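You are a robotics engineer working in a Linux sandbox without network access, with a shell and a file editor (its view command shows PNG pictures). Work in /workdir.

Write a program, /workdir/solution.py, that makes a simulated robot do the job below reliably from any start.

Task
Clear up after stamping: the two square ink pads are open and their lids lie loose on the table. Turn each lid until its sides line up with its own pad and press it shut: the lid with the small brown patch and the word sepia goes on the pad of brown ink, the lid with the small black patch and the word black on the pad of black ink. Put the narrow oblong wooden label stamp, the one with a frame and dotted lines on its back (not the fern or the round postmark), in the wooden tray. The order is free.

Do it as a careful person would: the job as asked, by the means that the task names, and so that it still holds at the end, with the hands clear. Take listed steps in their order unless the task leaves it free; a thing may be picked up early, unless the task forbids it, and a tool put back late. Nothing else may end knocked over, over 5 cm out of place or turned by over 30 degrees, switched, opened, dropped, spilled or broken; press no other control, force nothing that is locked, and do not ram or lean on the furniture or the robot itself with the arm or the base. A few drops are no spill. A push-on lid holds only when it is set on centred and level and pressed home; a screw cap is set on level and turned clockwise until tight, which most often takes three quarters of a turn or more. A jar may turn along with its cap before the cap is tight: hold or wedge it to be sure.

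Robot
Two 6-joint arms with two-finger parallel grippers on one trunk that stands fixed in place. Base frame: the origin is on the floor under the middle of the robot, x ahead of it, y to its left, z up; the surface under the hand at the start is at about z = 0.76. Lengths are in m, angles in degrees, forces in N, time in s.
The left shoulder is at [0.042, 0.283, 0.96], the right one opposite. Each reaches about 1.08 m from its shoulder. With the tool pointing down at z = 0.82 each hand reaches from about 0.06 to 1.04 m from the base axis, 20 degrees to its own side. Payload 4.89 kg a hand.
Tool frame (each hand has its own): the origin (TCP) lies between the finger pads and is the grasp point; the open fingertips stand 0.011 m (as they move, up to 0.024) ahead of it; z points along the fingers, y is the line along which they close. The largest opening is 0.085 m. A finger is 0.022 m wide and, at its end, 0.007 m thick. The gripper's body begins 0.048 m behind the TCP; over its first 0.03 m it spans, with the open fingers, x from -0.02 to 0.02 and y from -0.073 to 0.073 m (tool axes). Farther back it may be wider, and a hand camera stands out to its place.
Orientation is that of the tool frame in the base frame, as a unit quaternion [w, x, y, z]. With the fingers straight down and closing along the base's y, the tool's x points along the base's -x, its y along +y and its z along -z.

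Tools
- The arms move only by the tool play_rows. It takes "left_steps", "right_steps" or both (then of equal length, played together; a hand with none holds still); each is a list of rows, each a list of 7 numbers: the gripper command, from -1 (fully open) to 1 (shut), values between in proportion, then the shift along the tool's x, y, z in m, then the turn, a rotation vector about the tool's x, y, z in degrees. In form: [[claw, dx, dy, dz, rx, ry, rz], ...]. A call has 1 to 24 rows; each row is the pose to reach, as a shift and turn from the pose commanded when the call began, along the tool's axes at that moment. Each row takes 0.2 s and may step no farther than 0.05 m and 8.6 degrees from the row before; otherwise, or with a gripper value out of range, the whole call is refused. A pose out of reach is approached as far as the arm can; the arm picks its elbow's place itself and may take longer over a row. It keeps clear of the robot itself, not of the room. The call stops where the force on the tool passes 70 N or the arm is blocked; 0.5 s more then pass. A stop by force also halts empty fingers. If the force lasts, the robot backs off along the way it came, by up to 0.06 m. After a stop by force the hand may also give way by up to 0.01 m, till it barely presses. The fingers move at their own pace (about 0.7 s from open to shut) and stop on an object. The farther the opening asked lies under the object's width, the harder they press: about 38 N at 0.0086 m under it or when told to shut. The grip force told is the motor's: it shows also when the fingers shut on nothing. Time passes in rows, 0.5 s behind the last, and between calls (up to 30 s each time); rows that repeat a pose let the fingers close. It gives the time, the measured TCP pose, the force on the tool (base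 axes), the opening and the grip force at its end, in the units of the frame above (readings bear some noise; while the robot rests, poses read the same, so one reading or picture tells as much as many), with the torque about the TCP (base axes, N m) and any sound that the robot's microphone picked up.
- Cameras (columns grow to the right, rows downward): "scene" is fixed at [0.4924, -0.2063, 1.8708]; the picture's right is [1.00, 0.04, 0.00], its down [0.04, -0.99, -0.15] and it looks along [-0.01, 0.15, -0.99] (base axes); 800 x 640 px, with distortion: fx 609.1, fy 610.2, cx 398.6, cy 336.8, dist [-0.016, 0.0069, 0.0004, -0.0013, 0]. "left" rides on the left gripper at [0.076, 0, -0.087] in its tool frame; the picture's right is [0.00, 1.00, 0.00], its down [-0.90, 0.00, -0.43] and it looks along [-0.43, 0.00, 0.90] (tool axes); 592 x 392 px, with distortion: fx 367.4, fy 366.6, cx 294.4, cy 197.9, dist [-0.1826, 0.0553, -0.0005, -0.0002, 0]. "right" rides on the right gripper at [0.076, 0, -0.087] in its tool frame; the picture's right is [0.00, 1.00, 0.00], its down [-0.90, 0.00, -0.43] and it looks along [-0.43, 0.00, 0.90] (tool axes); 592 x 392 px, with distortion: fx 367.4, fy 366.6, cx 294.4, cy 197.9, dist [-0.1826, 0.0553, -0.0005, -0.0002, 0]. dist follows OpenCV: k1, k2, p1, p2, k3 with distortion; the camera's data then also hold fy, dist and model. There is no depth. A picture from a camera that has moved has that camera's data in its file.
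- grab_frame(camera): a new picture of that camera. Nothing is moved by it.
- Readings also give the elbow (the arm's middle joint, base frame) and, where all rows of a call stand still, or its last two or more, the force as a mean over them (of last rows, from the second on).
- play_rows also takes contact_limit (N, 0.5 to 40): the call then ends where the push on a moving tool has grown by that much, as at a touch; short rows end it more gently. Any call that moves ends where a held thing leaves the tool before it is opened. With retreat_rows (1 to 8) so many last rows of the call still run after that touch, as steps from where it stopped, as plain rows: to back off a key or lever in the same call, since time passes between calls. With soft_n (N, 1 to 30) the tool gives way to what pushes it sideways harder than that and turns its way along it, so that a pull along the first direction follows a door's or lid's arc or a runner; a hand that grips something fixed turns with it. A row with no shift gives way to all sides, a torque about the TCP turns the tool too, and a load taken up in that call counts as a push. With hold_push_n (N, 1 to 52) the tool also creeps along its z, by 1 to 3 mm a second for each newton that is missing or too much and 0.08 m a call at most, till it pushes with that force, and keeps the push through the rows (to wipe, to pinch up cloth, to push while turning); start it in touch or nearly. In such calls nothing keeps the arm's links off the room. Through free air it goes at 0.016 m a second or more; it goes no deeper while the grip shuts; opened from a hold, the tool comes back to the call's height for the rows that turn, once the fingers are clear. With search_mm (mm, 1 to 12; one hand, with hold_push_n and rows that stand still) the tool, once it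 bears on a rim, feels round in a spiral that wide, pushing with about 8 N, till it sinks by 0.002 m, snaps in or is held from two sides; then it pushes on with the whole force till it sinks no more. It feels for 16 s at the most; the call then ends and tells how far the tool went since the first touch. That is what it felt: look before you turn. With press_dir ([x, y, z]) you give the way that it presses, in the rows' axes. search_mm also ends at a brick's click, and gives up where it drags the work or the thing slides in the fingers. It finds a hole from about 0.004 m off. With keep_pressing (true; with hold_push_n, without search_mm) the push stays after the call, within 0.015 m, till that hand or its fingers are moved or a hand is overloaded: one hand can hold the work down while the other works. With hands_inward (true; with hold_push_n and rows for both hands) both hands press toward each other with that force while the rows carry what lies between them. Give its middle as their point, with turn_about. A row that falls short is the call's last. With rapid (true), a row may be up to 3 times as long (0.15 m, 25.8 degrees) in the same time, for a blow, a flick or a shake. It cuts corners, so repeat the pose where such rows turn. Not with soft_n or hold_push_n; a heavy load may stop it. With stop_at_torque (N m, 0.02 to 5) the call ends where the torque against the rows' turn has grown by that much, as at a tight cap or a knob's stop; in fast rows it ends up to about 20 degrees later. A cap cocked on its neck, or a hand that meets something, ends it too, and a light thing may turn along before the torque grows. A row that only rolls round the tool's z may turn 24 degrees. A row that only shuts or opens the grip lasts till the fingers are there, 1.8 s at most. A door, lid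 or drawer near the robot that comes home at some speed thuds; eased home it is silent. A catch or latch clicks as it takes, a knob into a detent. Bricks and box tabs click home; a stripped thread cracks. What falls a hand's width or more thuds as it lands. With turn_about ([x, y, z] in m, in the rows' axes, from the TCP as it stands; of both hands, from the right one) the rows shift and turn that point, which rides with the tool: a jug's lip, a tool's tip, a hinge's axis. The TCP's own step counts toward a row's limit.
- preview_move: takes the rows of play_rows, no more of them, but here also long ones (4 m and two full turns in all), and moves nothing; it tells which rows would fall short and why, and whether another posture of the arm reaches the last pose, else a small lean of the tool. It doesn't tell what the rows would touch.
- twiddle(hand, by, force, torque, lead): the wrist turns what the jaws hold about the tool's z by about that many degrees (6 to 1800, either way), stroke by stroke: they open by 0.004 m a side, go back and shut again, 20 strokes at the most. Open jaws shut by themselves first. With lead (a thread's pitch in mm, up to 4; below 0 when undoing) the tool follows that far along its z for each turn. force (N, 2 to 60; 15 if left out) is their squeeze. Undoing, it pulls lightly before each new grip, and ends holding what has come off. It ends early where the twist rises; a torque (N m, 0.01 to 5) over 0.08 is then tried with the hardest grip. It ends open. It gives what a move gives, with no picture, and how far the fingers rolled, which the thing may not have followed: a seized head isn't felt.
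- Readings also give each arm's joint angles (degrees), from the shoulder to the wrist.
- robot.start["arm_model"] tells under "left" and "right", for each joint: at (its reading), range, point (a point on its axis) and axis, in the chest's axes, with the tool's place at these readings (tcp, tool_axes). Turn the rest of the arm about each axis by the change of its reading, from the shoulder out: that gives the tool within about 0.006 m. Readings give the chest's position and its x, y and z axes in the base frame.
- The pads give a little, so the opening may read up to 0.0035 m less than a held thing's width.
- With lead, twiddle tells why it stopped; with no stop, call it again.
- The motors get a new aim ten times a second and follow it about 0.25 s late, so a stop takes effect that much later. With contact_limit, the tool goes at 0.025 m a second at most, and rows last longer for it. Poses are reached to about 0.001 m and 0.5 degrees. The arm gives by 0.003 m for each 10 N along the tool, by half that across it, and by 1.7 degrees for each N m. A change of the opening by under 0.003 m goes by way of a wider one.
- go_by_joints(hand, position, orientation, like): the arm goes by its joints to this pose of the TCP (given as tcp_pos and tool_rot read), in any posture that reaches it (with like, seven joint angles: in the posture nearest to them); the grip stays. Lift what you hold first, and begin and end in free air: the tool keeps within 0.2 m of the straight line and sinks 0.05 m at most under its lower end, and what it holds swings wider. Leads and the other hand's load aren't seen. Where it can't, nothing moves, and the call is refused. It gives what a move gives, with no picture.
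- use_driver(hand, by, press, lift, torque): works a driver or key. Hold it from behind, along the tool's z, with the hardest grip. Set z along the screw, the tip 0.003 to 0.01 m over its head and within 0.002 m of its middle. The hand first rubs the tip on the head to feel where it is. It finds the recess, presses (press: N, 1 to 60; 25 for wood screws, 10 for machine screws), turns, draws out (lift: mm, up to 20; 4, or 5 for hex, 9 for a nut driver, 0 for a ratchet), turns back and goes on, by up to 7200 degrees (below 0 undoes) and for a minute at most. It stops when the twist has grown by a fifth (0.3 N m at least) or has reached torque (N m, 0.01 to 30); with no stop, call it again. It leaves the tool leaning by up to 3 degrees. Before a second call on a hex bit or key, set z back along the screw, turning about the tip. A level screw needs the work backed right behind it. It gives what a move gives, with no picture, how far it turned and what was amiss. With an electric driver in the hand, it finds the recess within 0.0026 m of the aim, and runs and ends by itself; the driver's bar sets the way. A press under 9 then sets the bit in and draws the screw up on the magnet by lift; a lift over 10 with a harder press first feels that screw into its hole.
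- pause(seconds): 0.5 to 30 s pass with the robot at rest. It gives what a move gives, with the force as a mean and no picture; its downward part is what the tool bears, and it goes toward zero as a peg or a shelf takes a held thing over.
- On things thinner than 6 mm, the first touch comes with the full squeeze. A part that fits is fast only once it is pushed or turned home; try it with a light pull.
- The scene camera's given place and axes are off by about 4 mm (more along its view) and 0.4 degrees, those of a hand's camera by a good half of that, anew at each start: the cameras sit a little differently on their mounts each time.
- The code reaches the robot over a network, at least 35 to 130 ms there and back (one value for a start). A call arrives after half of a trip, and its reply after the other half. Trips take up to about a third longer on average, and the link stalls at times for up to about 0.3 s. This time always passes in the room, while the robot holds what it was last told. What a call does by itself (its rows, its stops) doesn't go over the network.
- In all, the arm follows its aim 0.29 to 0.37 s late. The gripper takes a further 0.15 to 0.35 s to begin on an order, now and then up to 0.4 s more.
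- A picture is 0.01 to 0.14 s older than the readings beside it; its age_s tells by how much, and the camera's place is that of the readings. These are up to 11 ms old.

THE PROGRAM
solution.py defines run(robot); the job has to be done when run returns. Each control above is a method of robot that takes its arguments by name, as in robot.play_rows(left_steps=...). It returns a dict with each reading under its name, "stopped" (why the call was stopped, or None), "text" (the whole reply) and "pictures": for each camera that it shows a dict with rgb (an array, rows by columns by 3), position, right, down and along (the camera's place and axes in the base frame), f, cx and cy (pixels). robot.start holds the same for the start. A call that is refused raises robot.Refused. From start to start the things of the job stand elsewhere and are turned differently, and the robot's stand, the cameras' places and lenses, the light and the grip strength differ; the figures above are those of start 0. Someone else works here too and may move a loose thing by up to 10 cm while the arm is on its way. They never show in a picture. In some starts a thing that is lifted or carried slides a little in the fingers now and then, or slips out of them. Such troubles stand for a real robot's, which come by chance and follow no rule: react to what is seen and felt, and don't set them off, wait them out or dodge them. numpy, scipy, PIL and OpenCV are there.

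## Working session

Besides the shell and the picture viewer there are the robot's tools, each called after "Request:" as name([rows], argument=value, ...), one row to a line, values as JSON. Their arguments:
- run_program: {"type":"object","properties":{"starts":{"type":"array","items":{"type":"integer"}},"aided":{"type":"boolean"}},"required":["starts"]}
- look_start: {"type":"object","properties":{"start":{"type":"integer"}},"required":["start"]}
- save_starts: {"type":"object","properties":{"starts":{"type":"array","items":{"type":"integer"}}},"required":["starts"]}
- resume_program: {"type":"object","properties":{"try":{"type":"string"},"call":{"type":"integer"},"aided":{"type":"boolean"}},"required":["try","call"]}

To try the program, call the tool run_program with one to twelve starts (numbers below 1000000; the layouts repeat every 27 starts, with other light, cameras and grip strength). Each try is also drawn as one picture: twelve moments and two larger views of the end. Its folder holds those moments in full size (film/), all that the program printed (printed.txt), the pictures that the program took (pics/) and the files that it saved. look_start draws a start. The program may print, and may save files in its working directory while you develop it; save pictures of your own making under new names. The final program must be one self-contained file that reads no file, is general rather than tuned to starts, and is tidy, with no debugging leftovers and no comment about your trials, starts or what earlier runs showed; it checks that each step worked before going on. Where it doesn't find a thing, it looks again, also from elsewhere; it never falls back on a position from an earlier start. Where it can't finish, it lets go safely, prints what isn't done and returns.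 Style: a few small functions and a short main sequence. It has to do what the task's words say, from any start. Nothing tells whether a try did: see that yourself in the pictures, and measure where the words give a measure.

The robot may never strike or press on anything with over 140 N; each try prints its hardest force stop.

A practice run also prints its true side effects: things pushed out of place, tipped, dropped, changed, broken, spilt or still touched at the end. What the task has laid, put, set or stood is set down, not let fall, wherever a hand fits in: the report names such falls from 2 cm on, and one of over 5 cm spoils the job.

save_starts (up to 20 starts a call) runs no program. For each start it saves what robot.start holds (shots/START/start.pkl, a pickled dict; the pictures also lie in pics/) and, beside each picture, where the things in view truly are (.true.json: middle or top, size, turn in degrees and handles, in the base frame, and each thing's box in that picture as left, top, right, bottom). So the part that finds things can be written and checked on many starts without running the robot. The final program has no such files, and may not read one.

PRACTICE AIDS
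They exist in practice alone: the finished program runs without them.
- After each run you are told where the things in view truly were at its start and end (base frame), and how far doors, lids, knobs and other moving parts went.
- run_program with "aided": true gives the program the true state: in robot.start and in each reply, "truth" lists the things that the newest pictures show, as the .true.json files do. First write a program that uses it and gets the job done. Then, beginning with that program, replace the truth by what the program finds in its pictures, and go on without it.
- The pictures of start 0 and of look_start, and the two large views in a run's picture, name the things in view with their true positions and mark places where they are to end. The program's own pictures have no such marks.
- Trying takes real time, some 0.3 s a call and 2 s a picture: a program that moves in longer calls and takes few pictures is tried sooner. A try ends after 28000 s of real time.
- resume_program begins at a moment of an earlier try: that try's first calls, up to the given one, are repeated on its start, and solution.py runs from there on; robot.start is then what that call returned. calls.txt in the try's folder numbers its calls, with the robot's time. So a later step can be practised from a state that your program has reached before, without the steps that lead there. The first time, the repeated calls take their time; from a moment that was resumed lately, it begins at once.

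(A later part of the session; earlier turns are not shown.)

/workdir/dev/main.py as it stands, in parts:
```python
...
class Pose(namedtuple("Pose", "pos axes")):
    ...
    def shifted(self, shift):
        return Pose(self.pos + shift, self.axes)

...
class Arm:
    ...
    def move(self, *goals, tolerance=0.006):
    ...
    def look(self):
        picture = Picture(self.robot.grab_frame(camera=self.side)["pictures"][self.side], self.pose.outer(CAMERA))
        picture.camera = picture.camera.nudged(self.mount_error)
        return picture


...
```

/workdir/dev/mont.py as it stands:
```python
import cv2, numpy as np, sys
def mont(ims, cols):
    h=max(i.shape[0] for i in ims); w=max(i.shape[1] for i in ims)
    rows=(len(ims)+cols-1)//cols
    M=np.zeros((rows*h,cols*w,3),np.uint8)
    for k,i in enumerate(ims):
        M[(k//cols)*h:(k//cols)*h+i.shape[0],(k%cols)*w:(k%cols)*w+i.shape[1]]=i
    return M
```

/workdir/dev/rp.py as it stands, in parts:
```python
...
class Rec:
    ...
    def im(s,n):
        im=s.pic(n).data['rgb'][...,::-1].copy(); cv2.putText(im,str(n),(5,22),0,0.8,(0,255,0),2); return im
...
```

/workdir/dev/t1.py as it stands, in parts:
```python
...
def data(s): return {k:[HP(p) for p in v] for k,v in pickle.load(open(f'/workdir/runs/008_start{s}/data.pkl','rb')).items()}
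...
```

Request:
run_program(starts=[40,41,42,43,44,47,52,53,50,45,56,48])

```text
start 40: the program ran to its end; ended at 581 s after 334 calls; force stops 0; side effects: none; picture: runs/013_start40/film.png
truly, at the start (base frame, m): label rubber stamp middle [0.289, 0.047, 0.772], turned 77.0 degrees; paper tray top [0.358, -0.229, 0.765], turned 80.0 degrees; ink pad middle [0.879, 0.103, 0.769], turned 156.0 degrees; ink pad middle [0.898, -0.012, 0.769], turned -85.0 degrees; dotted paper strip middle [0.669, 0.241, 0.763]; music paper slip middle [0.585, -0.19, 0.763]; felt pen middle [0.602, -0.106, 0.77], turned 87.0 degrees; ink pad lid middle [0.56, 0.1, 0.768], turned -55.0 degrees; pen cap middle [0.666, -0.11, 0.768], turned 87.0 degrees; mechanical pencil middle [0.648, -0.095, 0.768], turned -5.0 degrees; catalogue page middle [0.741, 0.249, 0.763]; bone folder middle [0.614, -0.035, 0.765], turned -155.0 degrees; heat tool power key middle [0.648, -0.38, 0.805], slid to -0.0 (shut 0.0, open 0.002); glue bottle middle [0.8, -0.043, 0.845], turned -90.0 degrees; ink pad lid middle [0.4, 0.07, 0.766], turned -125.0 degrees; clear ballpoint pen middle [0.773, -0.098, 0.766], turned 15.0 degrees
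truly, at the end (base frame, m): label rubber stamp middle [0.36, -0.231, 0.777], turned 170.0 degrees; paper tray top [0.358, -0.229, 0.765], turned 80.0 degrees; ink pad middle [0.879, 0.103, 0.769], turned 156.0 degrees; ink pad middle [0.897, -0.012, 0.769], turned -85.0 degrees; heat tool power key middle [0.648, -0.38, 0.805], slid to -0.0 (shut 0.0, open 0.002); mug middle [0.6, -0.56, 0.807], turned 110.0 degrees; heat tool middle [0.656, -0.38, 0.782], turned 180.0 degrees; wooden tray middle [0.358, -0.229, 0.772], turned 80.0 degrees; music paper slip middle [0.585, -0.19, 0.763]
truly, parts that move: heat tool power key slides from 0 (shut) to 2 (open) mm: -0 at the start, -0 to -0 on the way, -0 at the end
[38] TROUBLE row 12 (right hand): the held thing left the tool; the command
[70] TROUBLE row 3 (right hand): the held thing left the tool; the commande
[172] TROUBLE row 8 (left hand): the held thing left the tool; the commande
[252] TROUBLE row 11 (left hand): the held thing left the tool; the command
[299] TROUBLE row 3 (left hand): the held thing left the tool; the commande

start 41: the program ran to its end; ended at 302 s after 168 calls; force stops 0; side effects: none; picture: runs/013_start41/film.png
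truly, at the start (base frame, m): label rubber stamp middle [0.21, -0.022, 0.772], turned -31.0 degrees; paper tray top [0.319, -0.258, 0.764], turned 101.0 degrees; ink pad middle [0.837, 0.193, 0.769], turned 64.0 degrees; ink pad middle [0.848, 0.088, 0.769], turned -85.0 degrees; catalogue page middle [0.691, 0.349, 0.763]; heat tool power key middle [0.598, -0.28, 0.805], slid to -0.0 (shut 0.0, open 0.002); dotted paper strip middle [0.619, 0.341, 0.763]; heat tool middle [0.606, -0.28, 0.782], turned 180.0 degrees; kraft trade card middle [0.854, 0.317, 0.763]; glue stopper pin middle [0.737, 0.183, 0.771], turned -102.0 degrees; music paper slip middle [0.535, -0.09, 0.763]; pen cap middle [0.616, -0.01, 0.768], turned 87.0 degrees; paper hinge middle [0.89, 0.45, 0.763]; felt pen middle [0.552, -0.006, 0.77], turned 87.0 degrees; mechanical pencil middle [0.599, 0.005, 0.768], turned -5.0 degrees; eraser middle [0.94, 0.36, 0.768], turned -65.0 degrees
truly, at the end (base frame, m): label rubber stamp middle [0.32, -0.26, 0.776], turned 12.0 degrees; paper tray top [0.319, -0.258, 0.764], turned 101.0 degrees; ink pad middle [0.837, 0.193, 0.769], turned 64.0 degrees; ink pad middle [0.848, 0.088, 0.769], turned -85.0 degrees; mug middle [0.55, -0.46, 0.807], turned 110.0 degrees; heat tool power key middle [0.598, -0.28, 0.805], slid to -0.0 (shut 0.0, open 0.002); floral pocket blank middle [0.55, 0.685, 0.762]; punch lever middle [0.519, 0.83, 0.834], turned to -0.0 degrees (shut 0.0, open 17.0); heat tool middle [0.606, -0.28, 0.782], turned 180.0 degrees; wooden tray middle [0.319, -0.258, 0.771], turned 101.0 degrees; lever tag punch middle [0.545, 0.83, 0.788], turned -90.0 degrees; kraft tag middle [0.69, 0.675, 0.763]
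truly, parts that move: heat tool power key slides from 0 (shut) to 2 (open) mm: -0 at the start, -0 to -0 on the way, -0 at the end; punch lever turns from 0 (shut) to 17 (open) degrees: -0 at the start, -0 to -0 on the way, -0 at the end

start 42: the program ran to its end; ended at 491 s after 280 calls; force stops 0; side effects: paper tray was pushed out of place; picture: runs/013_start42/film.png
truly, at the start (base frame, m): label rubber stamp middle [0.272, -0.048, 0.772], turned 147.0 degrees; paper tray top [0.367, -0.279, 0.764], turned -118.0 degrees; ink pad middle [0.919, 0.168, 0.769], turned -92.0 degrees; ink pad middle [0.906, 0.066, 0.769], turned -82.0 degrees; heat tool power key middle [0.648, -0.33, 0.805], slid to -0.0 (shut 0.0, open 0.002); heat tool middle [0.656, -0.33, 0.782], turned 180.0 degrees; dotted paper strip middle [0.669, 0.291, 0.763]; music paper slip middle [0.585, -0.14, 0.763]; catalogue page middle [0.741, 0.299, 0.763]; pen cap middle [0.666, -0.06, 0.768], turned 87.0 degrees; mechanical pencil middle [0.649, -0.045, 0.768], turned -5.0 degrees; felt pen middle [0.602, -0.056, 0.77], turned 87.0 degrees; ink pad lid middle [0.56, 0.15, 0.768], turned -55.0 degrees; rose patterned paper middle [0.791, -0.082, 0.763]; clear ballpoint pen middle [0.773, -0.048, 0.766], turned 15.0 degrees; glue bottle middle [0.8, 0.007, 0.845], turned -90.0 degrees
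truly, at the end (base frame, m): label rubber stamp middle [0.347, -0.381, 0.776], turned -109.0 degrees; paper tray top [0.357, -0.39, 0.764], turned -108.0 degrees; ink pad middle [0.919, 0.167, 0.769], turned -92.0 degrees; ink pad middle [0.906, 0.065, 0.769], turned -82.0 degrees; wooden tray middle [0.357, -0.39, 0.771], turned -108.0 degrees; mug middle [0.6, -0.51, 0.807], turned 110.0 degrees; heat tool power key middle [0.648, -0.33, 0.805], slid to -0.0 (shut 0.0, open 0.002); punch lever middle [0.569, 0.78, 0.834], turned to -0.0 degrees (shut 0.0, open 17.0); floral pocket blank middle [0.6, 0.635, 0.762]; heat tool middle [0.656, -0.33, 0.782], turned 180.0 degrees; lever tag punch middle [0.595, 0.78, 0.788], turned -90.0 degrees
truly, parts that move: heat tool power key slides from 0 (shut) to 2 (open) mm: -0 at the start, -0 to -0 on the way, -0 at the end; punch lever turns from 0 (shut) to 17 (open) degrees: -0 at the start, -0 to -0 on the way, -0 at the end
[32] TROUBLE the label stamp has been moved
[66] TROUBLE the label stamp did not come to rest
[92] TROUBLE the fingers met something beside the label stamp
[116] TROUBLE the fingers met something beside the label stamp

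start 43: the program ran to its end; ended at 327 s after 196 calls; force stops 0; side effects: none; picture: runs/013_start43/film.png
truly, at the start (base frame, m): label rubber stamp middle [0.332, -0.008, 0.772], turned -127.0 degrees; paper tray top [0.363, -0.186, 0.764], turned 99.0 degrees; ink pad middle [0.919, 0.218, 0.769], turned -92.0 degrees; ink pad middle [0.907, 0.104, 0.769], turned 58.0 degrees; ink pad lid middle [0.56, 0.2, 0.768], turned -55.0 degrees; dotted paper strip middle [0.669, 0.341, 0.763]; music paper slip middle [0.585, -0.09, 0.763]; ink pad lid middle [0.4, 0.17, 0.766], turned -125.0 degrees; felt pen middle [0.602, -0.006, 0.77], turned 87.0 degrees; heat tool power key middle [0.648, -0.28, 0.805], slid to -0.0 (shut 0.0, open 0.002); catalogue page middle [0.741, 0.349, 0.763]; scoring stylus middle [0.676, 0.131, 0.767], turned -167.0 degrees; mechanical pencil middle [0.649, 0.005, 0.768], turned -5.0 degrees; pen cap middle [0.666, -0.01, 0.768], turned 87.0 degrees; heat tool middle [0.656, -0.28, 0.782], turned 180.0 degrees; bone folder middle [0.614, 0.065, 0.765], turned -155.0 degrees
truly, at the end (base frame, m): label rubber stamp middle [0.365, -0.186, 0.776], turned -171.0 degrees; paper tray top [0.363, -0.186, 0.764], turned 99.0 degrees; ink pad middle [0.919, 0.218, 0.769], turned -92.0 degrees; ink pad middle [0.908, 0.104, 0.769], turned 58.0 degrees; mug middle [0.6, -0.46, 0.807], turned 110.0 degrees; heat tool power key middle [0.648, -0.28, 0.805], slid to -0.0 (shut 0.0, open 0.002); punch lever middle [0.569, 0.83, 0.834], turned to -0.0 degrees (shut 0.0, open 17.0); floral pocket blank middle [0.6, 0.685, 0.762]; heat tool middle [0.656, -0.28, 0.782], turned 180.0 degrees; wooden tray middle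 [0.363, -0.186, 0.771], turned 99.0 degrees
truly, parts that move: heat tool power key slides from 0 (shut) to 2 (open) mm: -0 at the start, -0 to -0 on the way, -0 at the end; punch lever turns from 0 (shut) to 17 (open) degrees: -0 at the start, -0 to -0 on the way, -0 at the end; binder clip jaw turns from 0 (shut) to 30 (open) degrees: -0 at the start, -0 to -0 on the way, -0 at the end
[30] TROUBLE the label stamp has been moved

start 44: the program ran to its end; ended at 293 s after 174 calls; force stops 0; side effects: none; picture: runs/013_start44/film.png
truly, at the start (base frame, m): label rubber stamp middle [0.234, -0.014, 0.772], turned -85.0 degrees; paper tray top [0.292, -0.263, 0.764], turned 174.0 degrees; ink pad middle [0.831, 0.265, 0.769], turned 116.0 degrees; ink pad middle [0.861, 0.155, 0.769], turned -179.0 degrees; dotted paper strip middle [0.619, 0.391, 0.763]; catalogue page middle [0.691, 0.399, 0.763]; music paper slip middle [0.535, -0.04, 0.763]; heat tool power key middle [0.598, -0.23, 0.805], slid to -0.0 (shut 0.0, open 0.002); felt pen middle [0.552, 0.044, 0.77], turned 87.0 degrees; pen cap middle [0.616, 0.04, 0.768], turned 87.0 degrees; binder clip jaw middle [0.848, 0.578, 0.772], turned to -0.0 degrees (shut 0.0, open 30.0); heat tool middle [0.606, -0.23, 0.782], turned 180.0 degrees; mechanical pencil middle [0.599, 0.055, 0.768], turned -5.0 degrees; kraft tag middle [0.69, 0.725, 0.763]; binder clip middle [0.853, 0.581, 0.768], turned -152.0 degrees; floral pocket blank middle [0.55, 0.735, 0.762]
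truly, at the end (base frame, m): label rubber stamp middle [0.296, -0.263, 0.776], turned 174.0 degrees; paper tray top [0.292, -0.263, 0.764], turned 174.0 degrees; ink pad middle [0.832, 0.266, 0.769], turned 116.0 degrees; ink pad middle [0.86, 0.154, 0.769], turned -179.0 degrees; mug middle [0.55, -0.41, 0.807], turned 110.0 degrees; heat tool power key middle [0.598, -0.23, 0.805], slid to -0.0 (shut 0.0, open 0.002); floral pocket blank middle [0.55, 0.735, 0.762]; wooden tray middle [0.292, -0.263, 0.771], turned 174.0 degrees; heat tool middle [0.606, -0.23, 0.782], turned 180.0 degrees; dotted paper strip middle [0.619, 0.391, 0.763]
truly, parts that move: heat tool power key slides from 0 (shut) to 2 (open) mm: -0 at the start, -0 to -0 on the way, -0 at the end; binder clip jaw turns from 0 (shut) to 30 (open) degrees: -0 at the start, -0 to -0 on the way, -0 at the end

start 47: the program ran to its end; ended at 521 s after 305 calls; force stops 0; side effects: none; picture: runs/013_start47/film.png
truly, at the start (base frame, m): label rubber stamp middle [0.204, -0.026, 0.772], turned -127.0 degrees; paper tray top [0.284, -0.308, 0.764], turned 162.0 degrees; ink pad middle [0.852, 0.152, 0.769], turned 10.0 degrees; ink pad middle [0.864, 0.048, 0.769], turned -96.0 degrees; dotted paper strip middle [0.619, 0.291, 0.763]; catalogue page middle [0.691, 0.299, 0.763]; heat tool power key middle [0.598, -0.33, 0.805], slid to -0.0 (shut 0.0, open 0.002); ink pad lid middle [0.51, 0.15, 0.768], turned -55.0 degrees; music paper slip middle [0.535, -0.14, 0.763]; heat tool middle [0.606, -0.33, 0.782], turned 180.0 degrees; pen cap middle [0.616, -0.06, 0.768], turned 87.0 degrees; felt pen middle [0.552, -0.056, 0.77], turned 87.0 degrees; mechanical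 pencil middle [0.599, -0.045, 0.768], turned -5.0 degrees; glue bottle middle [0.75, 0.007, 0.845], turned -90.0 degrees; rose patterned paper middle [0.741, -0.082, 0.763]; clear ballpoint pen middle [0.723, -0.048, 0.766], turned 15.0 degrees
truly, at the end (base frame, m): label rubber stamp middle [0.299, -0.26, 0.776], turned -108.0 degrees; paper tray top [0.284, -0.308, 0.764], turned 162.0 degrees; ink pad middle [0.852, 0.152, 0.769], turned 10.0 degrees; ink pad middle [0.913, 0.049, 0.769], turned -95.0 degrees; mug middle [0.55, -0.51, 0.807], turned 110.0 degrees; heat tool power key middle [0.598, -0.33, 0.805], slid to -0.0 (shut 0.0, open 0.002); punch lever middle [0.519, 0.78, 0.834], turned to -0.0 degrees (shut 0.0, open 17.0); floral pocket blank middle [0.55, 0.635, 0.762]; heat tool middle [0.606, -0.33, 0.782], turned 180.0 degrees; wooden tray middle [0.284, -0.308, 0.771], turned 162.0 degrees; lever tag punch middle [0.545, 0.78, 0.788], turned -90.0 degrees; kraft tag middle [0.69, 0.625, 0.763]; music paper slip middle [0.535, -0.14, 0.763]
truly, parts that move: heat tool power key slides from 0 (shut) to 2 (open) mm: -0 at the start, -0 to -0 on the way, -0 at the end; punch lever turns from 0 (shut) to 17 (open) degrees: -0 at the start, -0 to -0 on the way, -0 at the end
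[170] TROUBLE the lid did not meet its pad
[203] TROUBLE the pad has been moved
[236] TROUBLE the pad has been moved
[269] TROUBLE the pad has been moved
[302] TROUBLE the pad has been moved
Not done: shutting the pad of brown ink (the pad has been moved).

start 52: the program ran to its end; ended at 289 s after 170 calls; force stops 0; side effects: none; picture: runs/013_start52/film.png
truly, at the start (base frame, m): label rubber stamp middle [0.356, -0.054, 0.772], turned -172.0 degrees; paper tray top [0.304, -0.284, 0.764], turned 167.0 degrees; ink pad middle [0.892, 0.155, 0.769], turned -64.0 degrees; ink pad middle [0.898, 0.038, 0.769], turned -85.0 degrees; dotted paper strip middle [0.669, 0.291, 0.763]; ink pad lid middle [0.56, 0.15, 0.768], turned -55.0 degrees; heat tool power key middle [0.648, -0.33, 0.805], slid to -0.0 (shut 0.0, open 0.002); music paper slip middle [0.585, -0.14, 0.763]; catalogue page middle [0.741, 0.299, 0.763]; ink pad lid middle [0.4, 0.12, 0.766], turned -125.0 degrees; heat tool middle [0.656, -0.33, 0.782], turned 180.0 degrees; felt pen middle [0.602, -0.056, 0.77], turned 87.0 degrees; scoring stylus middle [0.676, 0.081, 0.767], turned -167.0 degrees; mechanical pencil middle [0.649, -0.045, 0.768], turned -5.0 degrees; pen cap middle [0.666, -0.06, 0.768], turned 87.0 degrees; wooden tray middle [0.304, -0.284, 0.771], turned 167.0 degrees
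truly, at the end (base frame, m): label rubber stamp middle [0.307, -0.289, 0.776], turned -104.0 degrees; paper tray top [0.304, -0.284, 0.764], turned 167.0 degrees; ink pad middle [0.892, 0.154, 0.769], turned -64.0 degrees; ink pad middle [0.898, 0.038, 0.769], turned -85.0 degrees; mug middle [0.6, -0.51, 0.807], turned 110.0 degrees; heat tool power key middle [0.648, -0.33, 0.805], slid to -0.0 (shut 0.0, open 0.002); punch lever middle [0.569, 0.78, 0.834], turned to -0.0 degrees (shut 0.0, open 17.0); floral pocket blank middle [0.6, 0.635, 0.762]; wooden tray middle [0.304, -0.284, 0.771], turned 167.0 degrees; heat tool middle [0.656, -0.33, 0.782], turned 180.0 degrees; lever tag punch middle [0.595, 0.78, 0.788], turned -90.0 degrees
truly, parts that move: heat tool power key slides from 0 (shut) to 2 (open) mm: -0 at the start, -0 to -0 on the way, -0 at the end; punch lever turns from 0 (shut) to 17 (open) degrees: -0 at the start, -0 to -0 on the way, -0 at the end

start 53: the program ran to its end; ended at 331 s after 185 calls; force stops 0; side effects: none; picture: runs/013_start53/film.png
truly, at the start (base frame, m): label rubber stamp middle [0.386, -0.076, 0.772], turned 116.0 degrees; paper tray top [0.338, -0.325, 0.764], turned 62.0 degrees; ink pad middle [0.919, 0.218, 0.769], turned -92.0 degrees; ink pad middle [0.886, 0.11, 0.769], turned 7.0 degrees; dotted paper strip middle [0.669, 0.341, 0.763]; catalogue page middle [0.741, 0.349, 0.763]; heat tool power key middle [0.648, -0.28, 0.805], slid to -0.0 (shut 0.0, open 0.002); ink pad lid middle [0.56, 0.2, 0.768], turned -55.0 degrees; heat tool middle [0.656, -0.28, 0.782], turned 180.0 degrees; glue stopper pin middle [0.787, 0.183, 0.771], turned -102.0 degrees; music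 paper slip middle [0.585, -0.09, 0.763]; scoring stylus middle [0.676, 0.131, 0.767], turned -167.0 degrees; kraft trade card middle [0.904, 0.317, 0.763]; wooden tray middle [0.338, -0.325, 0.771], turned 62.0 degrees; felt pen middle [0.602, -0.006, 0.77], turned 87.0 degrees; glue bottle middle [0.8, 0.057, 0.845], turned -90.0 degrees
truly, at the end (base frame, m): label rubber stamp middle [0.336, -0.326, 0.776], turned 63.0 degrees; paper tray top [0.338, -0.325, 0.764], turned 62.0 degrees; ink pad middle [0.92, 0.217, 0.769], turned -92.0 degrees; ink pad middle [0.887, 0.109, 0.769], turned 7.0 degrees; mug middle [0.6, -0.46, 0.807], turned 110.0 degrees; wooden tray middle [0.338, -0.325, 0.771], turned 62.0 degrees; heat tool power key middle [0.648, -0.28, 0.805], slid to -0.0 (shut 0.0, open 0.002); floral pocket blank middle [0.6, 0.685, 0.762]; heat tool middle [0.656, -0.28, 0.782], turned 180.0 degrees
truly, parts that move: heat tool power key slides from 0 (shut) to 2 (open) mm: -0 at the start, -0 to -0 on the way, -0 at the end
[123] TROUBLE the arm could not get there
[130] TROUBLE the arm could not get there

start 50: the program ran to its end; ended at 312 s after 172 calls; force stops 0; side effects: none; picture: runs/013_start50/film.png
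truly, at the start (base frame, m): label rubber stamp middle [0.355, 0.001, 0.772], turned 2.0 degrees; paper tray top [0.362, -0.343, 0.764], turned 18.0 degrees; ink pad middle [0.919, 0.168, 0.769], turned -92.0 degrees; ink pad middle [0.893, 0.046, 0.769], turned 121.0 degrees; music paper slip middle [0.585, -0.14, 0.763]; dotted paper strip middle [0.669, 0.291, 0.763]; felt pen middle [0.602, -0.056, 0.77], turned 87.0 degrees; catalogue page middle [0.741, 0.299, 0.763]; heat tool power key middle [0.648, -0.33, 0.805], slid to -0.0 (shut 0.0, open 0.002); mechanical pencil middle [0.649, -0.045, 0.768], turned -5.0 degrees; pen cap middle [0.666, -0.06, 0.768], turned 87.0 degrees; heat tool middle [0.656, -0.33, 0.782], turned 180.0 degrees; bone folder middle [0.614, 0.015, 0.765], turned -155.0 degrees; binder clip jaw middle [0.898, 0.478, 0.772], turned to -0.0 degrees (shut 0.0, open 30.0); wooden tray middle [0.362, -0.343, 0.771], turned 18.0 degrees; binder clip middle [0.903, 0.481, 0.768], turned -152.0 degrees
truly, at the end (base frame, m): label rubber stamp middle [0.361, -0.339, 0.776], turned 108.0 degrees; paper tray top [0.362, -0.343, 0.764], turned 18.0 degrees; ink pad middle [0.918, 0.167, 0.769], turned -92.0 degrees; ink pad middle [0.893, 0.045, 0.769], turned 121.0 degrees; mug middle [0.6, -0.51, 0.807], turned 110.0 degrees; wooden tray middle [0.362, -0.343, 0.771], turned 18.0 degrees; punch lever middle [0.569, 0.78, 0.834], turned to -0.0 degrees (shut 0.0, open 17.0); heat tool power key middle [0.648, -0.33, 0.805], slid to -0.0 (shut 0.0, open 0.002); floral pocket blank middle [0.6, 0.635, 0.762]; heat tool middle [0.656, -0.33, 0.782], turned 180.0 degrees; lever tag punch middle [0.595, 0.78, 0.788], turned -90.0 degrees
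truly, parts that move: heat tool power key slides from 0 (shut) to 2 (open) mm: -0 at the start, -0 to -0 on the way, -0 at the end; binder clip jaw turns from 0 (shut) to 30 (open) degrees: -0 at the start, -0 to -0 on the way, -0 at the end; punch lever turns from 0 (shut) to 17 (open) degrees: -0 at the start, -0 to -0 on the way, -0 at the end

start 45: the program ran to its end; ended at 392 s after 242 calls; force stops 0; side effects: none; picture: runs/013_start45/film.png
truly, at the start (base frame, m): label rubber stamp middle [0.217, 0.121, 0.772], turned 95.0 degrees; paper tray top [0.373, -0.375, 0.764], turned 10.0 degrees; ink pad middle [0.829, 0.104, 0.769], turned 62.0 degrees; ink pad middle [0.884, -0.004, 0.769], turned 178.0 degrees; music paper slip middle [0.535, -0.19, 0.763]; pen cap middle [0.616, -0.11, 0.768], turned 87.0 degrees; mechanical pencil middle [0.598, -0.095, 0.768], turned -5.0 degrees; dotted paper strip middle [0.619, 0.241, 0.763]; felt pen middle [0.552, -0.106, 0.77], turned 87.0 degrees; heat tool power key middle [0.598, -0.38, 0.805], slid to -0.0 (shut 0.0, open 0.002); catalogue page middle [0.691, 0.249, 0.763]; glue bottle middle [0.75, -0.043, 0.845], turned -90.0 degrees; clear ballpoint pen middle [0.723, -0.098, 0.766], turned 15.0 degrees; heat tool middle [0.606, -0.38, 0.782], turned 180.0 degrees; rose patterned paper middle [0.741, -0.132, 0.763]; bone folder middle [0.564, -0.035, 0.765], turned -155.0 degrees
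truly, at the end (base frame, m): label rubber stamp middle [0.371, -0.374, 0.776], turned -81.0 degrees; paper tray top [0.373, -0.375, 0.764], turned 10.0 degrees; ink pad middle [0.828, 0.103, 0.769], turned 61.0 degrees; ink pad middle [0.884, -0.006, 0.769], turned 176.0 degrees; punch lever middle [0.519, 0.73, 0.834], turned to -0.0 degrees (shut 0.0, open 17.0); heat tool power key middle [0.598, -0.38, 0.805], slid to -0.0 (shut 0.0, open 0.002); wooden tray middle [0.373, -0.375, 0.771], turned 10.0 degrees; mug middle [0.55, -0.56, 0.807], turned 110.0 degrees; floral pocket blank middle [0.55, 0.585, 0.762]; heat tool middle [0.606, -0.38, 0.782], turned 180.0 degrees; lever tag punch middle [0.545, 0.73, 0.788], turned -90.0 degrees; music paper slip middle [0.535, -0.19, 0.763]; kraft tag middle [0.69, 0.575, 0.763]
truly, parts that move: heat tool power key slides from 0 (shut) to 2 (open) mm: -0 at the start, -0 to -0 on the way, -0 at the end; punch lever turns from 0 (shut) to 17 (open) degrees: -0 at the start, -0 to -0 on the way, -0 at the end
[32] TROUBLE there is no room for the hand at the label stamp or where it g
[60] TROUBLE there is no room for the hand at the label stamp or where it g

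start 56: the program ran to its end; ended at 319 s after 178 calls; force stops 0; side effects: none; picture: runs/013_start56/film.png
truly, at the start (base frame, m): label rubber stamp middle [0.352, -0.026, 0.772], turned -71.0 degrees; paper tray top [0.333, -0.478, 0.764], turned 17.0 degrees; ink pad middle [0.851, 0.14, 0.769], turned -8.0 degrees; ink pad middle [0.823, 0.032, 0.769], turned -177.0 degrees; heat tool power key middle [0.598, -0.33, 0.805], slid to -0.0 (shut 0.0, open 0.002); dotted paper strip middle [0.619, 0.291, 0.763]; heat tool middle [0.606, -0.33, 0.782], turned 180.0 degrees; ink pad lid middle [0.51, 0.15, 0.768], turned -55.0 degrees; catalogue page middle [0.691, 0.299, 0.763]; music paper slip middle [0.535, -0.14, 0.763]; scoring stylus middle [0.626, 0.081, 0.767], turned -167.0 degrees; felt pen middle [0.552, -0.056, 0.77], turned 87.0 degrees; glue stopper pin middle [0.737, 0.133, 0.771], turned -102.0 degrees; pen cap middle [0.616, -0.06, 0.768], turned 87.0 degrees; mug middle [0.55, -0.51, 0.807], turned 110.0 degrees; mechanical pencil middle [0.599, -0.045, 0.768], turned -5.0 degrees
truly, at the end (base frame, m): label rubber stamp middle [0.331, -0.477, 0.776], turned 108.0 degrees; paper tray top [0.333, -0.478, 0.764], turned 17.0 degrees; ink pad middle [0.852, 0.139, 0.769], turned -8.0 degrees; ink pad middle [0.823, 0.03, 0.769], turned -177.0 degrees; mug middle [0.55, -0.51, 0.807], turned 110.0 degrees; heat tool power key middle [0.598, -0.33, 0.805], slid to -0.0 (shut 0.0, open 0.002); wooden tray middle [0.333, -0.478, 0.771], turned 17.0 degrees; heat tool middle [0.606, -0.33, 0.782], turned 180.0 degrees; music paper slip middle [0.535, -0.14, 0.763]
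truly, parts that move: heat tool power key slides from 0 (shut) to 2 (open) mm: -0 at the start, -0 to -0 on the way, -0 at the end

start 48: the program ran to its end; ended at 22 s after 11 calls; force stops 0; side effects: none; picture: runs/013_start48/film.png
truly, at the start (base frame, m): label rubber stamp middle [0.404, -0.211, 0.772], turned -158.0 degrees; paper tray top [0.335, -0.347, 0.764], turned -80.0 degrees; ink pad middle [0.901, 0.166, 0.769], turned 132.0 degrees; ink pad middle [0.881, 0.042, 0.769], turned -81.0 degrees; ink pad lid middle [0.56, 0.15, 0.768], turned -55.0 degrees; ink pad lid middle [0.4, 0.12, 0.766], turned -125.0 degrees; dotted paper strip middle [0.669, 0.291, 0.763]; scoring stylus middle [0.676, 0.081, 0.767], turned -167.0 degrees; heat tool power key middle [0.648, -0.33, 0.805], slid to -0.0 (shut 0.0, open 0.002); bone folder middle [0.614, 0.015, 0.765], turned -155.0 degrees; music paper slip middle [0.585, -0.14, 0.763]; heat tool middle [0.656, -0.33, 0.782], turned 180.0 degrees; catalogue page middle [0.741, 0.299, 0.763]; wooden tray middle [0.335, -0.347, 0.771], turned -80.0 degrees; felt pen middle [0.602, -0.056, 0.77], turned 87.0 degrees; mechanical pencil middle [0.649, -0.045, 0.768], turned -5.0 degrees
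truly, at the end (base frame, m): label rubber stamp middle [0.404, -0.211, 0.772], turned -158.0 degrees; paper tray top [0.335, -0.347, 0.764], turned -80.0 degrees; ink pad middle [0.901, 0.166, 0.769], turned 132.0 degrees; ink pad middle [0.881, 0.042, 0.769], turned -81.0 degrees; wooden tray middle [0.335, -0.347, 0.771], turned -80.0 degrees; punch lever middle [0.569, 0.78, 0.834], turned to -0.0 degrees (shut 0.0, open 17.0); floral pocket blank middle [0.6, 0.635, 0.762]; lever tag punch middle [0.595, 0.78, 0.788], turned -90.0 degrees
truly, parts that move: heat tool power key slides from 0 (shut) to 2 (open) mm: -0 at the start, -0 to -0 on the way, -0 at the end; punch lever turns from 0 (shut) to 17 (open) degrees: -0 at the start, -0 to -0 on the way, -0 at the end
[10] CRASH
d, ink, place)
  File "solution.py", line 393, in spot
    arm.move(*viewpoints(arm, [np.r_[place[:2], TABLE]], 0.4))
    ~~~~~~~~^^^^^^^^^^^^^^^^^^^^^^^^^^^^^^^^^^^^^^^^^^^^^^^^^^
  File "solution.py", line 341, in move
    stopped = self.play(poses[first:first + 24])["stopped"]
              ~~~~~~~~~^^^^^^^^^^^^^^^^^^^^^^^^^
  File "solution.py", line 334, in play
    return self.read(self.robot.play_rows(**{self.side + "_steps": rows}, **options))
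                     ~~~~~~~~~~~~~~~~~~~~^^^^^^^^^^^^^^^^^^^^^^^^^^^^^^^^^^^^^^^^^^^
  File "solution.py", line 727, in call
    r=getattr(s.robot,name)(**k); s.calls.append((name,k,dict(r)))
    return self._answer()
           ~~~~~~~~~~~~^^
Refused: row 1 steps farther than a row can; nothing moved
```

```bash
cd /workdir/dev && cat ../runs/013_start48/log.txt | cut -c1-170; echo; sed -n '1,40p' ../runs/013_start42/log.txt | cut -c1-150 | grep -v "match tray\|reply"; echo; awk -F'[][]' '$2>=150 && $2<=240' ../runs/013_start47/log.txt | cut -c1-150 | grep -v " ink \|reply"; echo; grep miss ../runs/013_start53/log.txt | cut -c1-150
```

```text
[5] match tray 0.293 (0.3135 0.3604 0.7900 | 0.0 0.0 0.0)
[7] match tray 0.252 (0.3682 -0.0119 0.7900 | 0.0 0.0 0.0)
[9] match tray 0.232 (0.2879 -0.1214 0.7900 | 90.0 0.0 0.0)
[10] CRASH
[10] end 25.443 4.458

[8] match label stamp 0.757 (0.2767 -0.0451 0.7850 | 147.0 0.0 0.0)
[24] plan 42 (-5 0 0.067 0.032)
[28] confirm 0.274 (0.2665 -0.0485 0.7760 | 0.0 0.0 0.0)
[28] abandon the label stamp has been moved
[32] TROUBLE the label stamp has been moved
[36] match label stamp 0.770 (0.2708 -0.1026 0.7850 | 147.0 0.0 0.0)
[50] plan 42 (-5 0 0.021 0.025)
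[54] confirm 0.608 (0.2700 -0.1026 0.7820 | 147.0 0.0 0.0)
[57] gripped 0.034 [-0.0014 -0.0003  0.0001]
[57] carry 0.832 2
[62] set down [-0.0001 -0.0003  0.0287]
[62] abandon the label stamp did not come to rest
[66] TROUBLE the label stamp did not come to rest
[72] match label stamp 0.747 (0.3681 -0.2841 0.7850 | 156.0 0.0 0.0)
[82] plan 42 (-5 0 0.003 0.031)
[86] confirm 0.639 (0.3664 -0.2841 0.7820 | 156.0 0.0 0.0)
[88] abandon the fingers met something beside the label stamp
[92] TROUBLE the fingers met something beside the label stamp
[96] match label stamp 0.744 (0.3682 -0.2828 0.7850 | 156.0 0.0 0.0)
[106] plan 42 (-5 0 0.003 0.025)
[110] confirm 0.615 (0.3665 -0.2845 0.7820 | 156.0 0.0 0.0)
[112] abandon the fingers met something beside the label stamp
[116] TROUBLE the fingers met something beside the label stamp
[120] match label stamp 0.731 (0.3678 -0.2830 0.7850 | 156.0 0.0 0.0)
[130] plan 42 (-5 0.200 0.011 0.027)
[135] confirm 0.726 (0.3704 -0.2915 0.7820 | 156.0 0.0 0.0)
[138] gripped 0.056 [ 0.0001  0.0001 -0.0001]
[138] carry 0.828 3
[144] set down [-0.001   0.0013 -0.0042]

[152] gripped 0.074 [-0.0001 -0.0005 -0.0005]
[152] carry 0.820 3
[160] fit lid (0.8677 0.0957 0.8199 | 84.5 0.4 0.2) 96 1.000 0.024
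[160] hold change (-0.0007 0.0007 0.0001 | 0.1 0.4 -0.0)
[160] fit pad (0.8631 0.0470 0.7745 | 84.5 0.0 0.0) 62 1.000 0.043
[162] fit lid (0.8630 0.0478 0.7984 | 84.5 -0.2 -0.2) 96 1.000 0.025
[162] hold change (0.0001 -0.0001 0.0001 | 0.0 -0.1 -0.1)
[163] miss 0.006 (0.8640 0.0502 0.7997 | -95.6 -9.7 179.9) (0.8644 0.0498 0.8059 | -95.5 -9.6 180.0) (0.766 -13.325 97.851)
[164] miss 0.005 (0.8640 0.0502 0.7997 | -95.6 -9.7 179.9) (0.8651 0.0499 0.8050 | -95.5 -9.5 -179.9) (0.766 -13.325 97.851)
[165] miss 0.005 (0.8640 0.0502 0.7997 | -95.6 -9.7 179.9) (0.8652 0.0499 0.8049 | -95.6 -9.7 -179.7) (0.766 -13.325 97.851)
[166] pressed None [ 0.0012 -0.0004  0.0198] [1.5, -0.1, 2.8]
[166] abandon the lid did not meet its pad
[170] TROUBLE the lid did not meet its pad
[172] match lid 0.809 (0.8847 0.0467 0.7715 | 84.0 0.0 0.0)
[172] fit lid (0.8849 0.0454 0.7833 | 83.7 0.0 0.0) 96 1.000 0.051
[180] plan 26 (10 0 0.023 0.030)
[185] fit lid (0.8853 0.0463 0.7807 | 83.6 0.1 -0.2) 96 1.000 0.024
[188] gripped 0.074 [ 0.0001 -0.      0.0007]
[188] carry 0.828 2
[194] fit lid (0.8593 0.0177 0.8231 | -5.2 0.1 -0.9) 96 0.906 0.037
[194] hold change (-0.0016 0.0078 0.0041 | 0.2 -0.0 -0.6)
[194] fit pad (0.8594 0.0472 0.7745 | 0.1 0.0 0.0) 59 0.729 0.147
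[194] abandon the pad has been moved
[194] carry 0.866 2
[199] set down [ 0.0006 -0.0001  0.0051]
[203] TROUBLE the pad has been moved
[205] match lid 0.790 (0.8933 0.0481 0.7715 | 84.0 0.0 0.0)
[205] fit lid (0.8934 0.0466 0.7833 | 83.9 0.0 0.0) 96 1.000 0.057
[213] plan 23 (10 0 0.024 0.030)
[218] fit lid (0.8935 0.0475 0.7806 | 83.9 0.2 -0.2) 96 1.000 0.024
[221] gripped 0.074 [ 0.0002  0.0005 -0.0005]
[221] carry 0.827 2
[227] fit lid (0.8588 0.0172 0.8247 | -5.6 -0.2 -0.8) 96 0.917 0.054
[227] hold change (-0.0015 0.0075 0.0054 | -0.0 -0.2 -0.9)
[227] fit pad (0.8594 0.0469 0.7745 | 0.1 0.0 0.0) 59 0.729 0.131
[227] abandon the pad has been moved
[227] carry 0.866 2
[232] set down [ 0.0007 -0.0004  0.0053]
[236] TROUBLE the pad has been moved
[238] match lid 0.803 (0.9017 0.0471 0.7715 | 84.0 0.0 0.0)
[238] fit lid (0.9015 0.0473 0.7832 | 84.0 0.0 0.0) 96 1.000 0.049

[110] miss 0.007 (0.9190 0.2169 0.8258 | 178.5 5.2 179.9) (0.9186 0.2172 0.8187 | 178.5 4.7 179.7) (0.758 -4.675 3.168)
[121] miss 0.012 (0.2288 0.2446 1.1065 | -45.0 -30.0 180.0) (0.2394 0.2401 1.1080 | -45.5 -29.6 179.8) (0.368 42.828 92.508)
[122] miss 0.012 (0.2288 0.2446 1.1065 | -45.0 -30.0 180.0) (0.2394 0.2404 1.1083 | -45.6 -29.5 179.8) (0.368 42.828 92.508)
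[123] miss 0.012 (0.2288 0.2446 1.1065 | -45.0 -30.0 180.0) (0.2395 0.2404 1.1083 | -45.6 -29.5 179.8) (0.368 42.828 92.508)
[128] miss 0.022 (0.2508 0.3300 1.1044 | -75.0 -40.0 180.0) (0.2699 0.3198 1.1064 | -74.7 -39.1 179.8) (0.390 77.485 21.754)
[129] miss 0.022 (0.2508 0.3300 1.1044 | -75.0 -40.0 180.0) (0.2698 0.3201 1.1066 | -74.6 -39.1 179.5) (0.390 77.485 21.754)
[130] miss 0.022 (0.2508 0.3300 1.1044 | -75.0 -40.0 180.0) (0.2698 0.3201 1.1066 | -74.6 -39.1 179.5) (0.390 77.485 21.754)
```

```bash
cd /workdir/dev && python - <<'EOF'
from rp import *
def dump(R,a,b,side):
    for n in range(a,b+1):
        nm,k,r=R.calls[n-1]
        if nm=='grab_frame': print(n,'pic'); continue
        extra=[(x[:30],str(r[x])[:110]) for x in r if not x.startswith(('left_','right_','chest','right j','left j')) and x not in('text','pictures','time_s') and r[x]]
        print(n,r['time_s'],len(k[side+'_steps']),r[side+'_tcp_pos'],r[side+'_finger_gap'],r[side+'_ft_force'],extra)
R=Rec('013_start47'); dump(R,159,168,'left')
ims=[R.im(n) for n in (160,162,172,194)]
R=Rec('013_start42'); dump(R,57,66,'right'); ims+=[R.im(n) for n in (34,54,68,72)]
R=Rec('013_start53'); dump(R,119,123,'left'); dump(R,128,128,'left')
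R=Rec('013_start48'); dump(R,1,10,'right') if 0 else None
ims+=[cv2.resize(R.im(3),(490,392))]+[R.im(n) for n in (5,7,9)]
cv2.imwrite('m0.png',cv2.resize(mont(ims,4),None,fx=0.75,fy=0.75,interpolation=cv2.INTER_AREA))
EOF
```

```text
159 270.2 3 [0.8687, 0.099, 0.8266] 0.074 [0.0, 0.1, -0.5] []
160 pic
161 271.7 3 [0.8638, 0.0509, 0.8051] 0.074 [-0.2, -0.7, -0.2] []
162 pic
163 274.0 2 [0.8644, 0.0498, 0.8059] 0.0151 [-2.5, 1.0, 15.0] [('heard', 'snap')]
164 275.1 2 [0.8651, 0.0499, 0.805] 0.0001 [-2.5, 0.4, 20.5] []
165 276.2 2 [0.8652, 0.0499, 0.8049] 0.0001 [-2.5, 2.1, 29.5] []
166 277.9 13 [0.8652, 0.0498, 0.8055] 0.0001 [1.5, -0.1, 2.8] [('stopped', 'stopped in row 6 (left hand): the force on the tool changed by as much as was asked; the commanded pose now li'), ('stopped in row 6 (left hand)', "the force on the tool changed by as much as was asked; the commanded pose now lies on the row's line, as far a")]
167 280.0 2 [0.8634, 0.0499, 0.8031] 0.0854 [0.5, -0.1, -0.2] []
168 281.2 3 [0.8645, 0.0497, 0.844] 0.0854 [-0.3, -0.5, 0.3] []
57 101.6 2 [0.2668, -0.1018, 0.7915] 0.0338 [0.5, -0.6, 0.6] []
58 103.0 3 [0.2683, -0.1014, 0.8323] 0.0338 [0.4, 0.8, -1.0] []
59 104.2 2 [0.2672, -0.1012, 0.8312] 0.0338 [0.1, -0.8, -0.4] []
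60 106.6 8 [0.3659, -0.2723, 0.8364] 0.0338 [0.0, 0.2, -0.7] []
61 107.7 2 [0.3658, -0.2737, 0.8352] 0.0338 [-0.1, 1.5, 0.9] []
62 109.3 13 [0.3663, -0.274, 0.8241] 0.0 [0.4, 0.6, 0.1] [('stopped', 'stopped in row 5 (right hand): the force on the tool changed by as much as was asked; the commanded pose now l'), ('stopped in row 5 (right hand)', "the force on the tool changed by as much as was asked; the commanded pose now lies on the row's line, as far a")]
63 111.3 2 [0.3658, -0.2745, 0.8244] 0.056 [-0.3, 0.2, 0.3] []
64 112.7 3 [0.367, -0.2746, 0.8661] 0.056 [0.6, -0.3, 0.0] []
65 114.6 6 [0.3577, -0.2704, 0.9895] 0.056 [0.1, 0.2, -0.6] []
66 116.4 2 [0.3577, -0.2704, 0.9896] 0.0851 [-0.5, -0.4, 0.1] []
119 208.6 17 [0.8729, 0.1457, 1.0512] 0.0851 [0.6, 0.0, -0.3] []
120 pic
121 214.5 23 [0.2394, 0.2401, 1.108] 0.0851 [-0.5, 0.4, 0.2] [('left hand out of reach, approa', "row 22 (row 22: the arm can't take that pose from this posture; short by 0.012 m and 1.0 degrees)")]
122 215.4 2 [0.2394, 0.2404, 1.1083] 0.0851 [-0.9, 0.0, -1.1] [('left hand out of reach, approa', "row 1 (row 1: the arm can't take that pose from this posture; short by 0.011 m and 1.0 degrees)")]
123 216.4 2 [0.2395, 0.2404, 1.1083] 0.0851 [0.0, 0.6, 0.1] [('left hand out of reach, approa', "row 1 (row 1: the arm can't take that pose from this posture; short by 0.011 m and 1.0 degrees)")]
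128 230.4 23 [0.2699, 0.3198, 1.1064] 0.0851 [0.7, 0.3, -0.4] [('left hand out of reach, approa', "row 22 (row 22: the arm would meet the robot's body; short by 0.02 m and 1.0 degrees)")]
```

View /workdir/dev/m0.png

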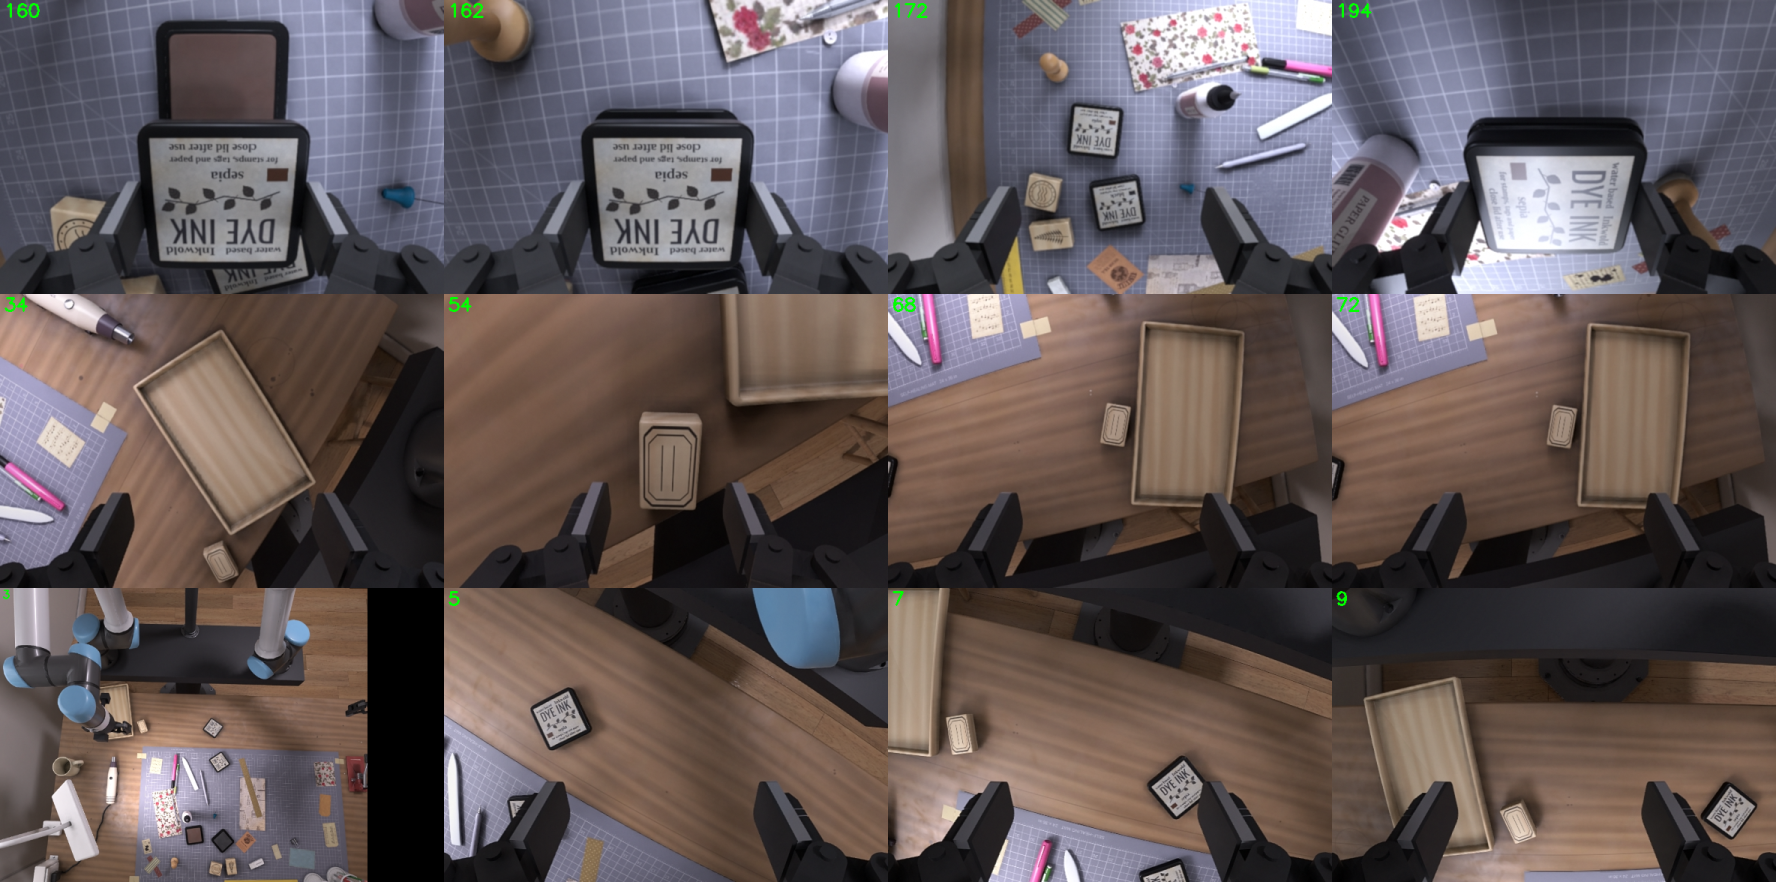

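```bash
cd /workdir/dev && cat main.py > ../solution.py && cat >> ../solution.py <<'EOF'

def log(*a): pass
def run(robot):
    import time
    arm=Arm(robot,"right"); arm.claw=1.0; ims=[]
    start=arm.pose; goal=Pose(np.array([0.3659,-0.2723,0.8364]),start.axes)
    def snap():
        im=arm.look().data["rgb"][...,::-1].copy(); cv2.putText(im,"%.3f %.3f gap %.4f"%(*arm.pose.pos[:2],arm.gap),(5,22),0,0.7,(0,255,0),2); ims.append(im)
    snap()
    for s in (0.2,0.4,0.6,0.8,1.0):
        try: arm.move(start.shifted(s*(goal.pos-start.pos)))
        except Trouble as t: print(t)
        snap()
    cv2.imwrite("carry.png",np.vstack([np.hstack(ims[:3]),np.hstack(ims[3:])]))
EOF
head -70 ../runs/013_start42/calls.txt | tail -16 | cut -c1-100
```

```text
55 96.5 s play_rows
56 99.9 s play_rows
57 101.6 s play_rows
58 103.0 s play_rows
59 104.2 s play_rows
60 106.6 s play_rows
61 107.7 s play_rows
62 109.3 s play_rows
63 111.3 s play_rows
64 112.7 s play_rows
65 114.6 s play_rows
66 116.4 s play_rows
67 118.3 s play_rows
68 118.4 s grab_frame
69 120.7 s play_rows
70 120.8 s grab_frame
```

Request:
resume_program(try="013_start42", call=59)

```text
start 42: the program ran to its end; ended at 111 s after 11 calls; force stops 0; side effects: none; picture: runs/014_start42/film.png
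truly, at the start (base frame, m): label rubber stamp middle [0.272, -0.048, 0.772], turned 147.0 degrees; paper tray top [0.367, -0.279, 0.764], turned -118.0 degrees; ink pad middle [0.919, 0.168, 0.769], turned -92.0 degrees; ink pad middle [0.906, 0.066, 0.769], turned -82.0 degrees; heat tool power key middle [0.648, -0.33, 0.805], slid to -0.0 (shut 0.0, open 0.002); heat tool middle [0.656, -0.33, 0.782], turned 180.0 degrees; dotted paper strip middle [0.669, 0.291, 0.763]; music paper slip middle [0.585, -0.14, 0.763]; catalogue page middle [0.741, 0.299, 0.763]; pen cap middle [0.666, -0.06, 0.768], turned 87.0 degrees; mechanical pencil middle [0.649, -0.045, 0.768], turned -5.0 degrees; felt pen middle [0.602, -0.056, 0.77], turned 87.0 degrees; ink pad lid middle [0.56, 0.15, 0.768], turned -55.0 degrees; rose patterned paper middle [0.791, -0.082, 0.763]; clear ballpoint pen middle [0.773, -0.048, 0.766], turned 15.0 degrees; glue bottle middle [0.8, 0.007, 0.845], turned -90.0 degrees
truly, at the end (base frame, m): label rubber stamp middle [0.274, -0.099, 0.772], turned 141.0 degrees; paper tray top [0.367, -0.279, 0.764], turned -118.0 degrees; ink pad middle [0.919, 0.168, 0.769], turned -92.0 degrees; ink pad middle [0.906, 0.066, 0.769], turned -82.0 degrees; wooden tray middle [0.367, -0.279, 0.771], turned -118.0 degrees; music paper slip middle [0.585, -0.14, 0.763]; heat tool power key middle [0.648, -0.33, 0.805], slid to -0.0 (shut 0.0, open 0.002); heat tool middle [0.656, -0.33, 0.782], turned 180.0 degrees; felt pen middle [0.602, -0.056, 0.77], turned 87.0 degrees; mug middle [0.6, -0.51, 0.807], turned 110.0 degrees; punch lever middle [0.569, 0.78, 0.834], turned to -0.0 degrees (shut 0.0, open 17.0); mechanical pencil middle [0.649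, -0.045, 0.768], turned -5.0 degrees; pen cap middle [0.666, -0.06, 0.768], turned 87.0 degrees; floral pocket blank middle [0.6, 0.635, 0.762]; bone folder middle [0.614, 0.015, 0.765], turned -155.0 degrees; ink pad lid middle [0.4, 0.12, 0.766], turned -125.0 degrees
truly, parts that move: heat tool power key slides from 0 (shut) to 2 (open) mm: -0 at the start, -0 to -0 on the way, -0 at the end; punch lever turns from 0 (shut) to 17 (open) degrees: -0 at the start, -0 to -0 on the way, -0 at the end
```

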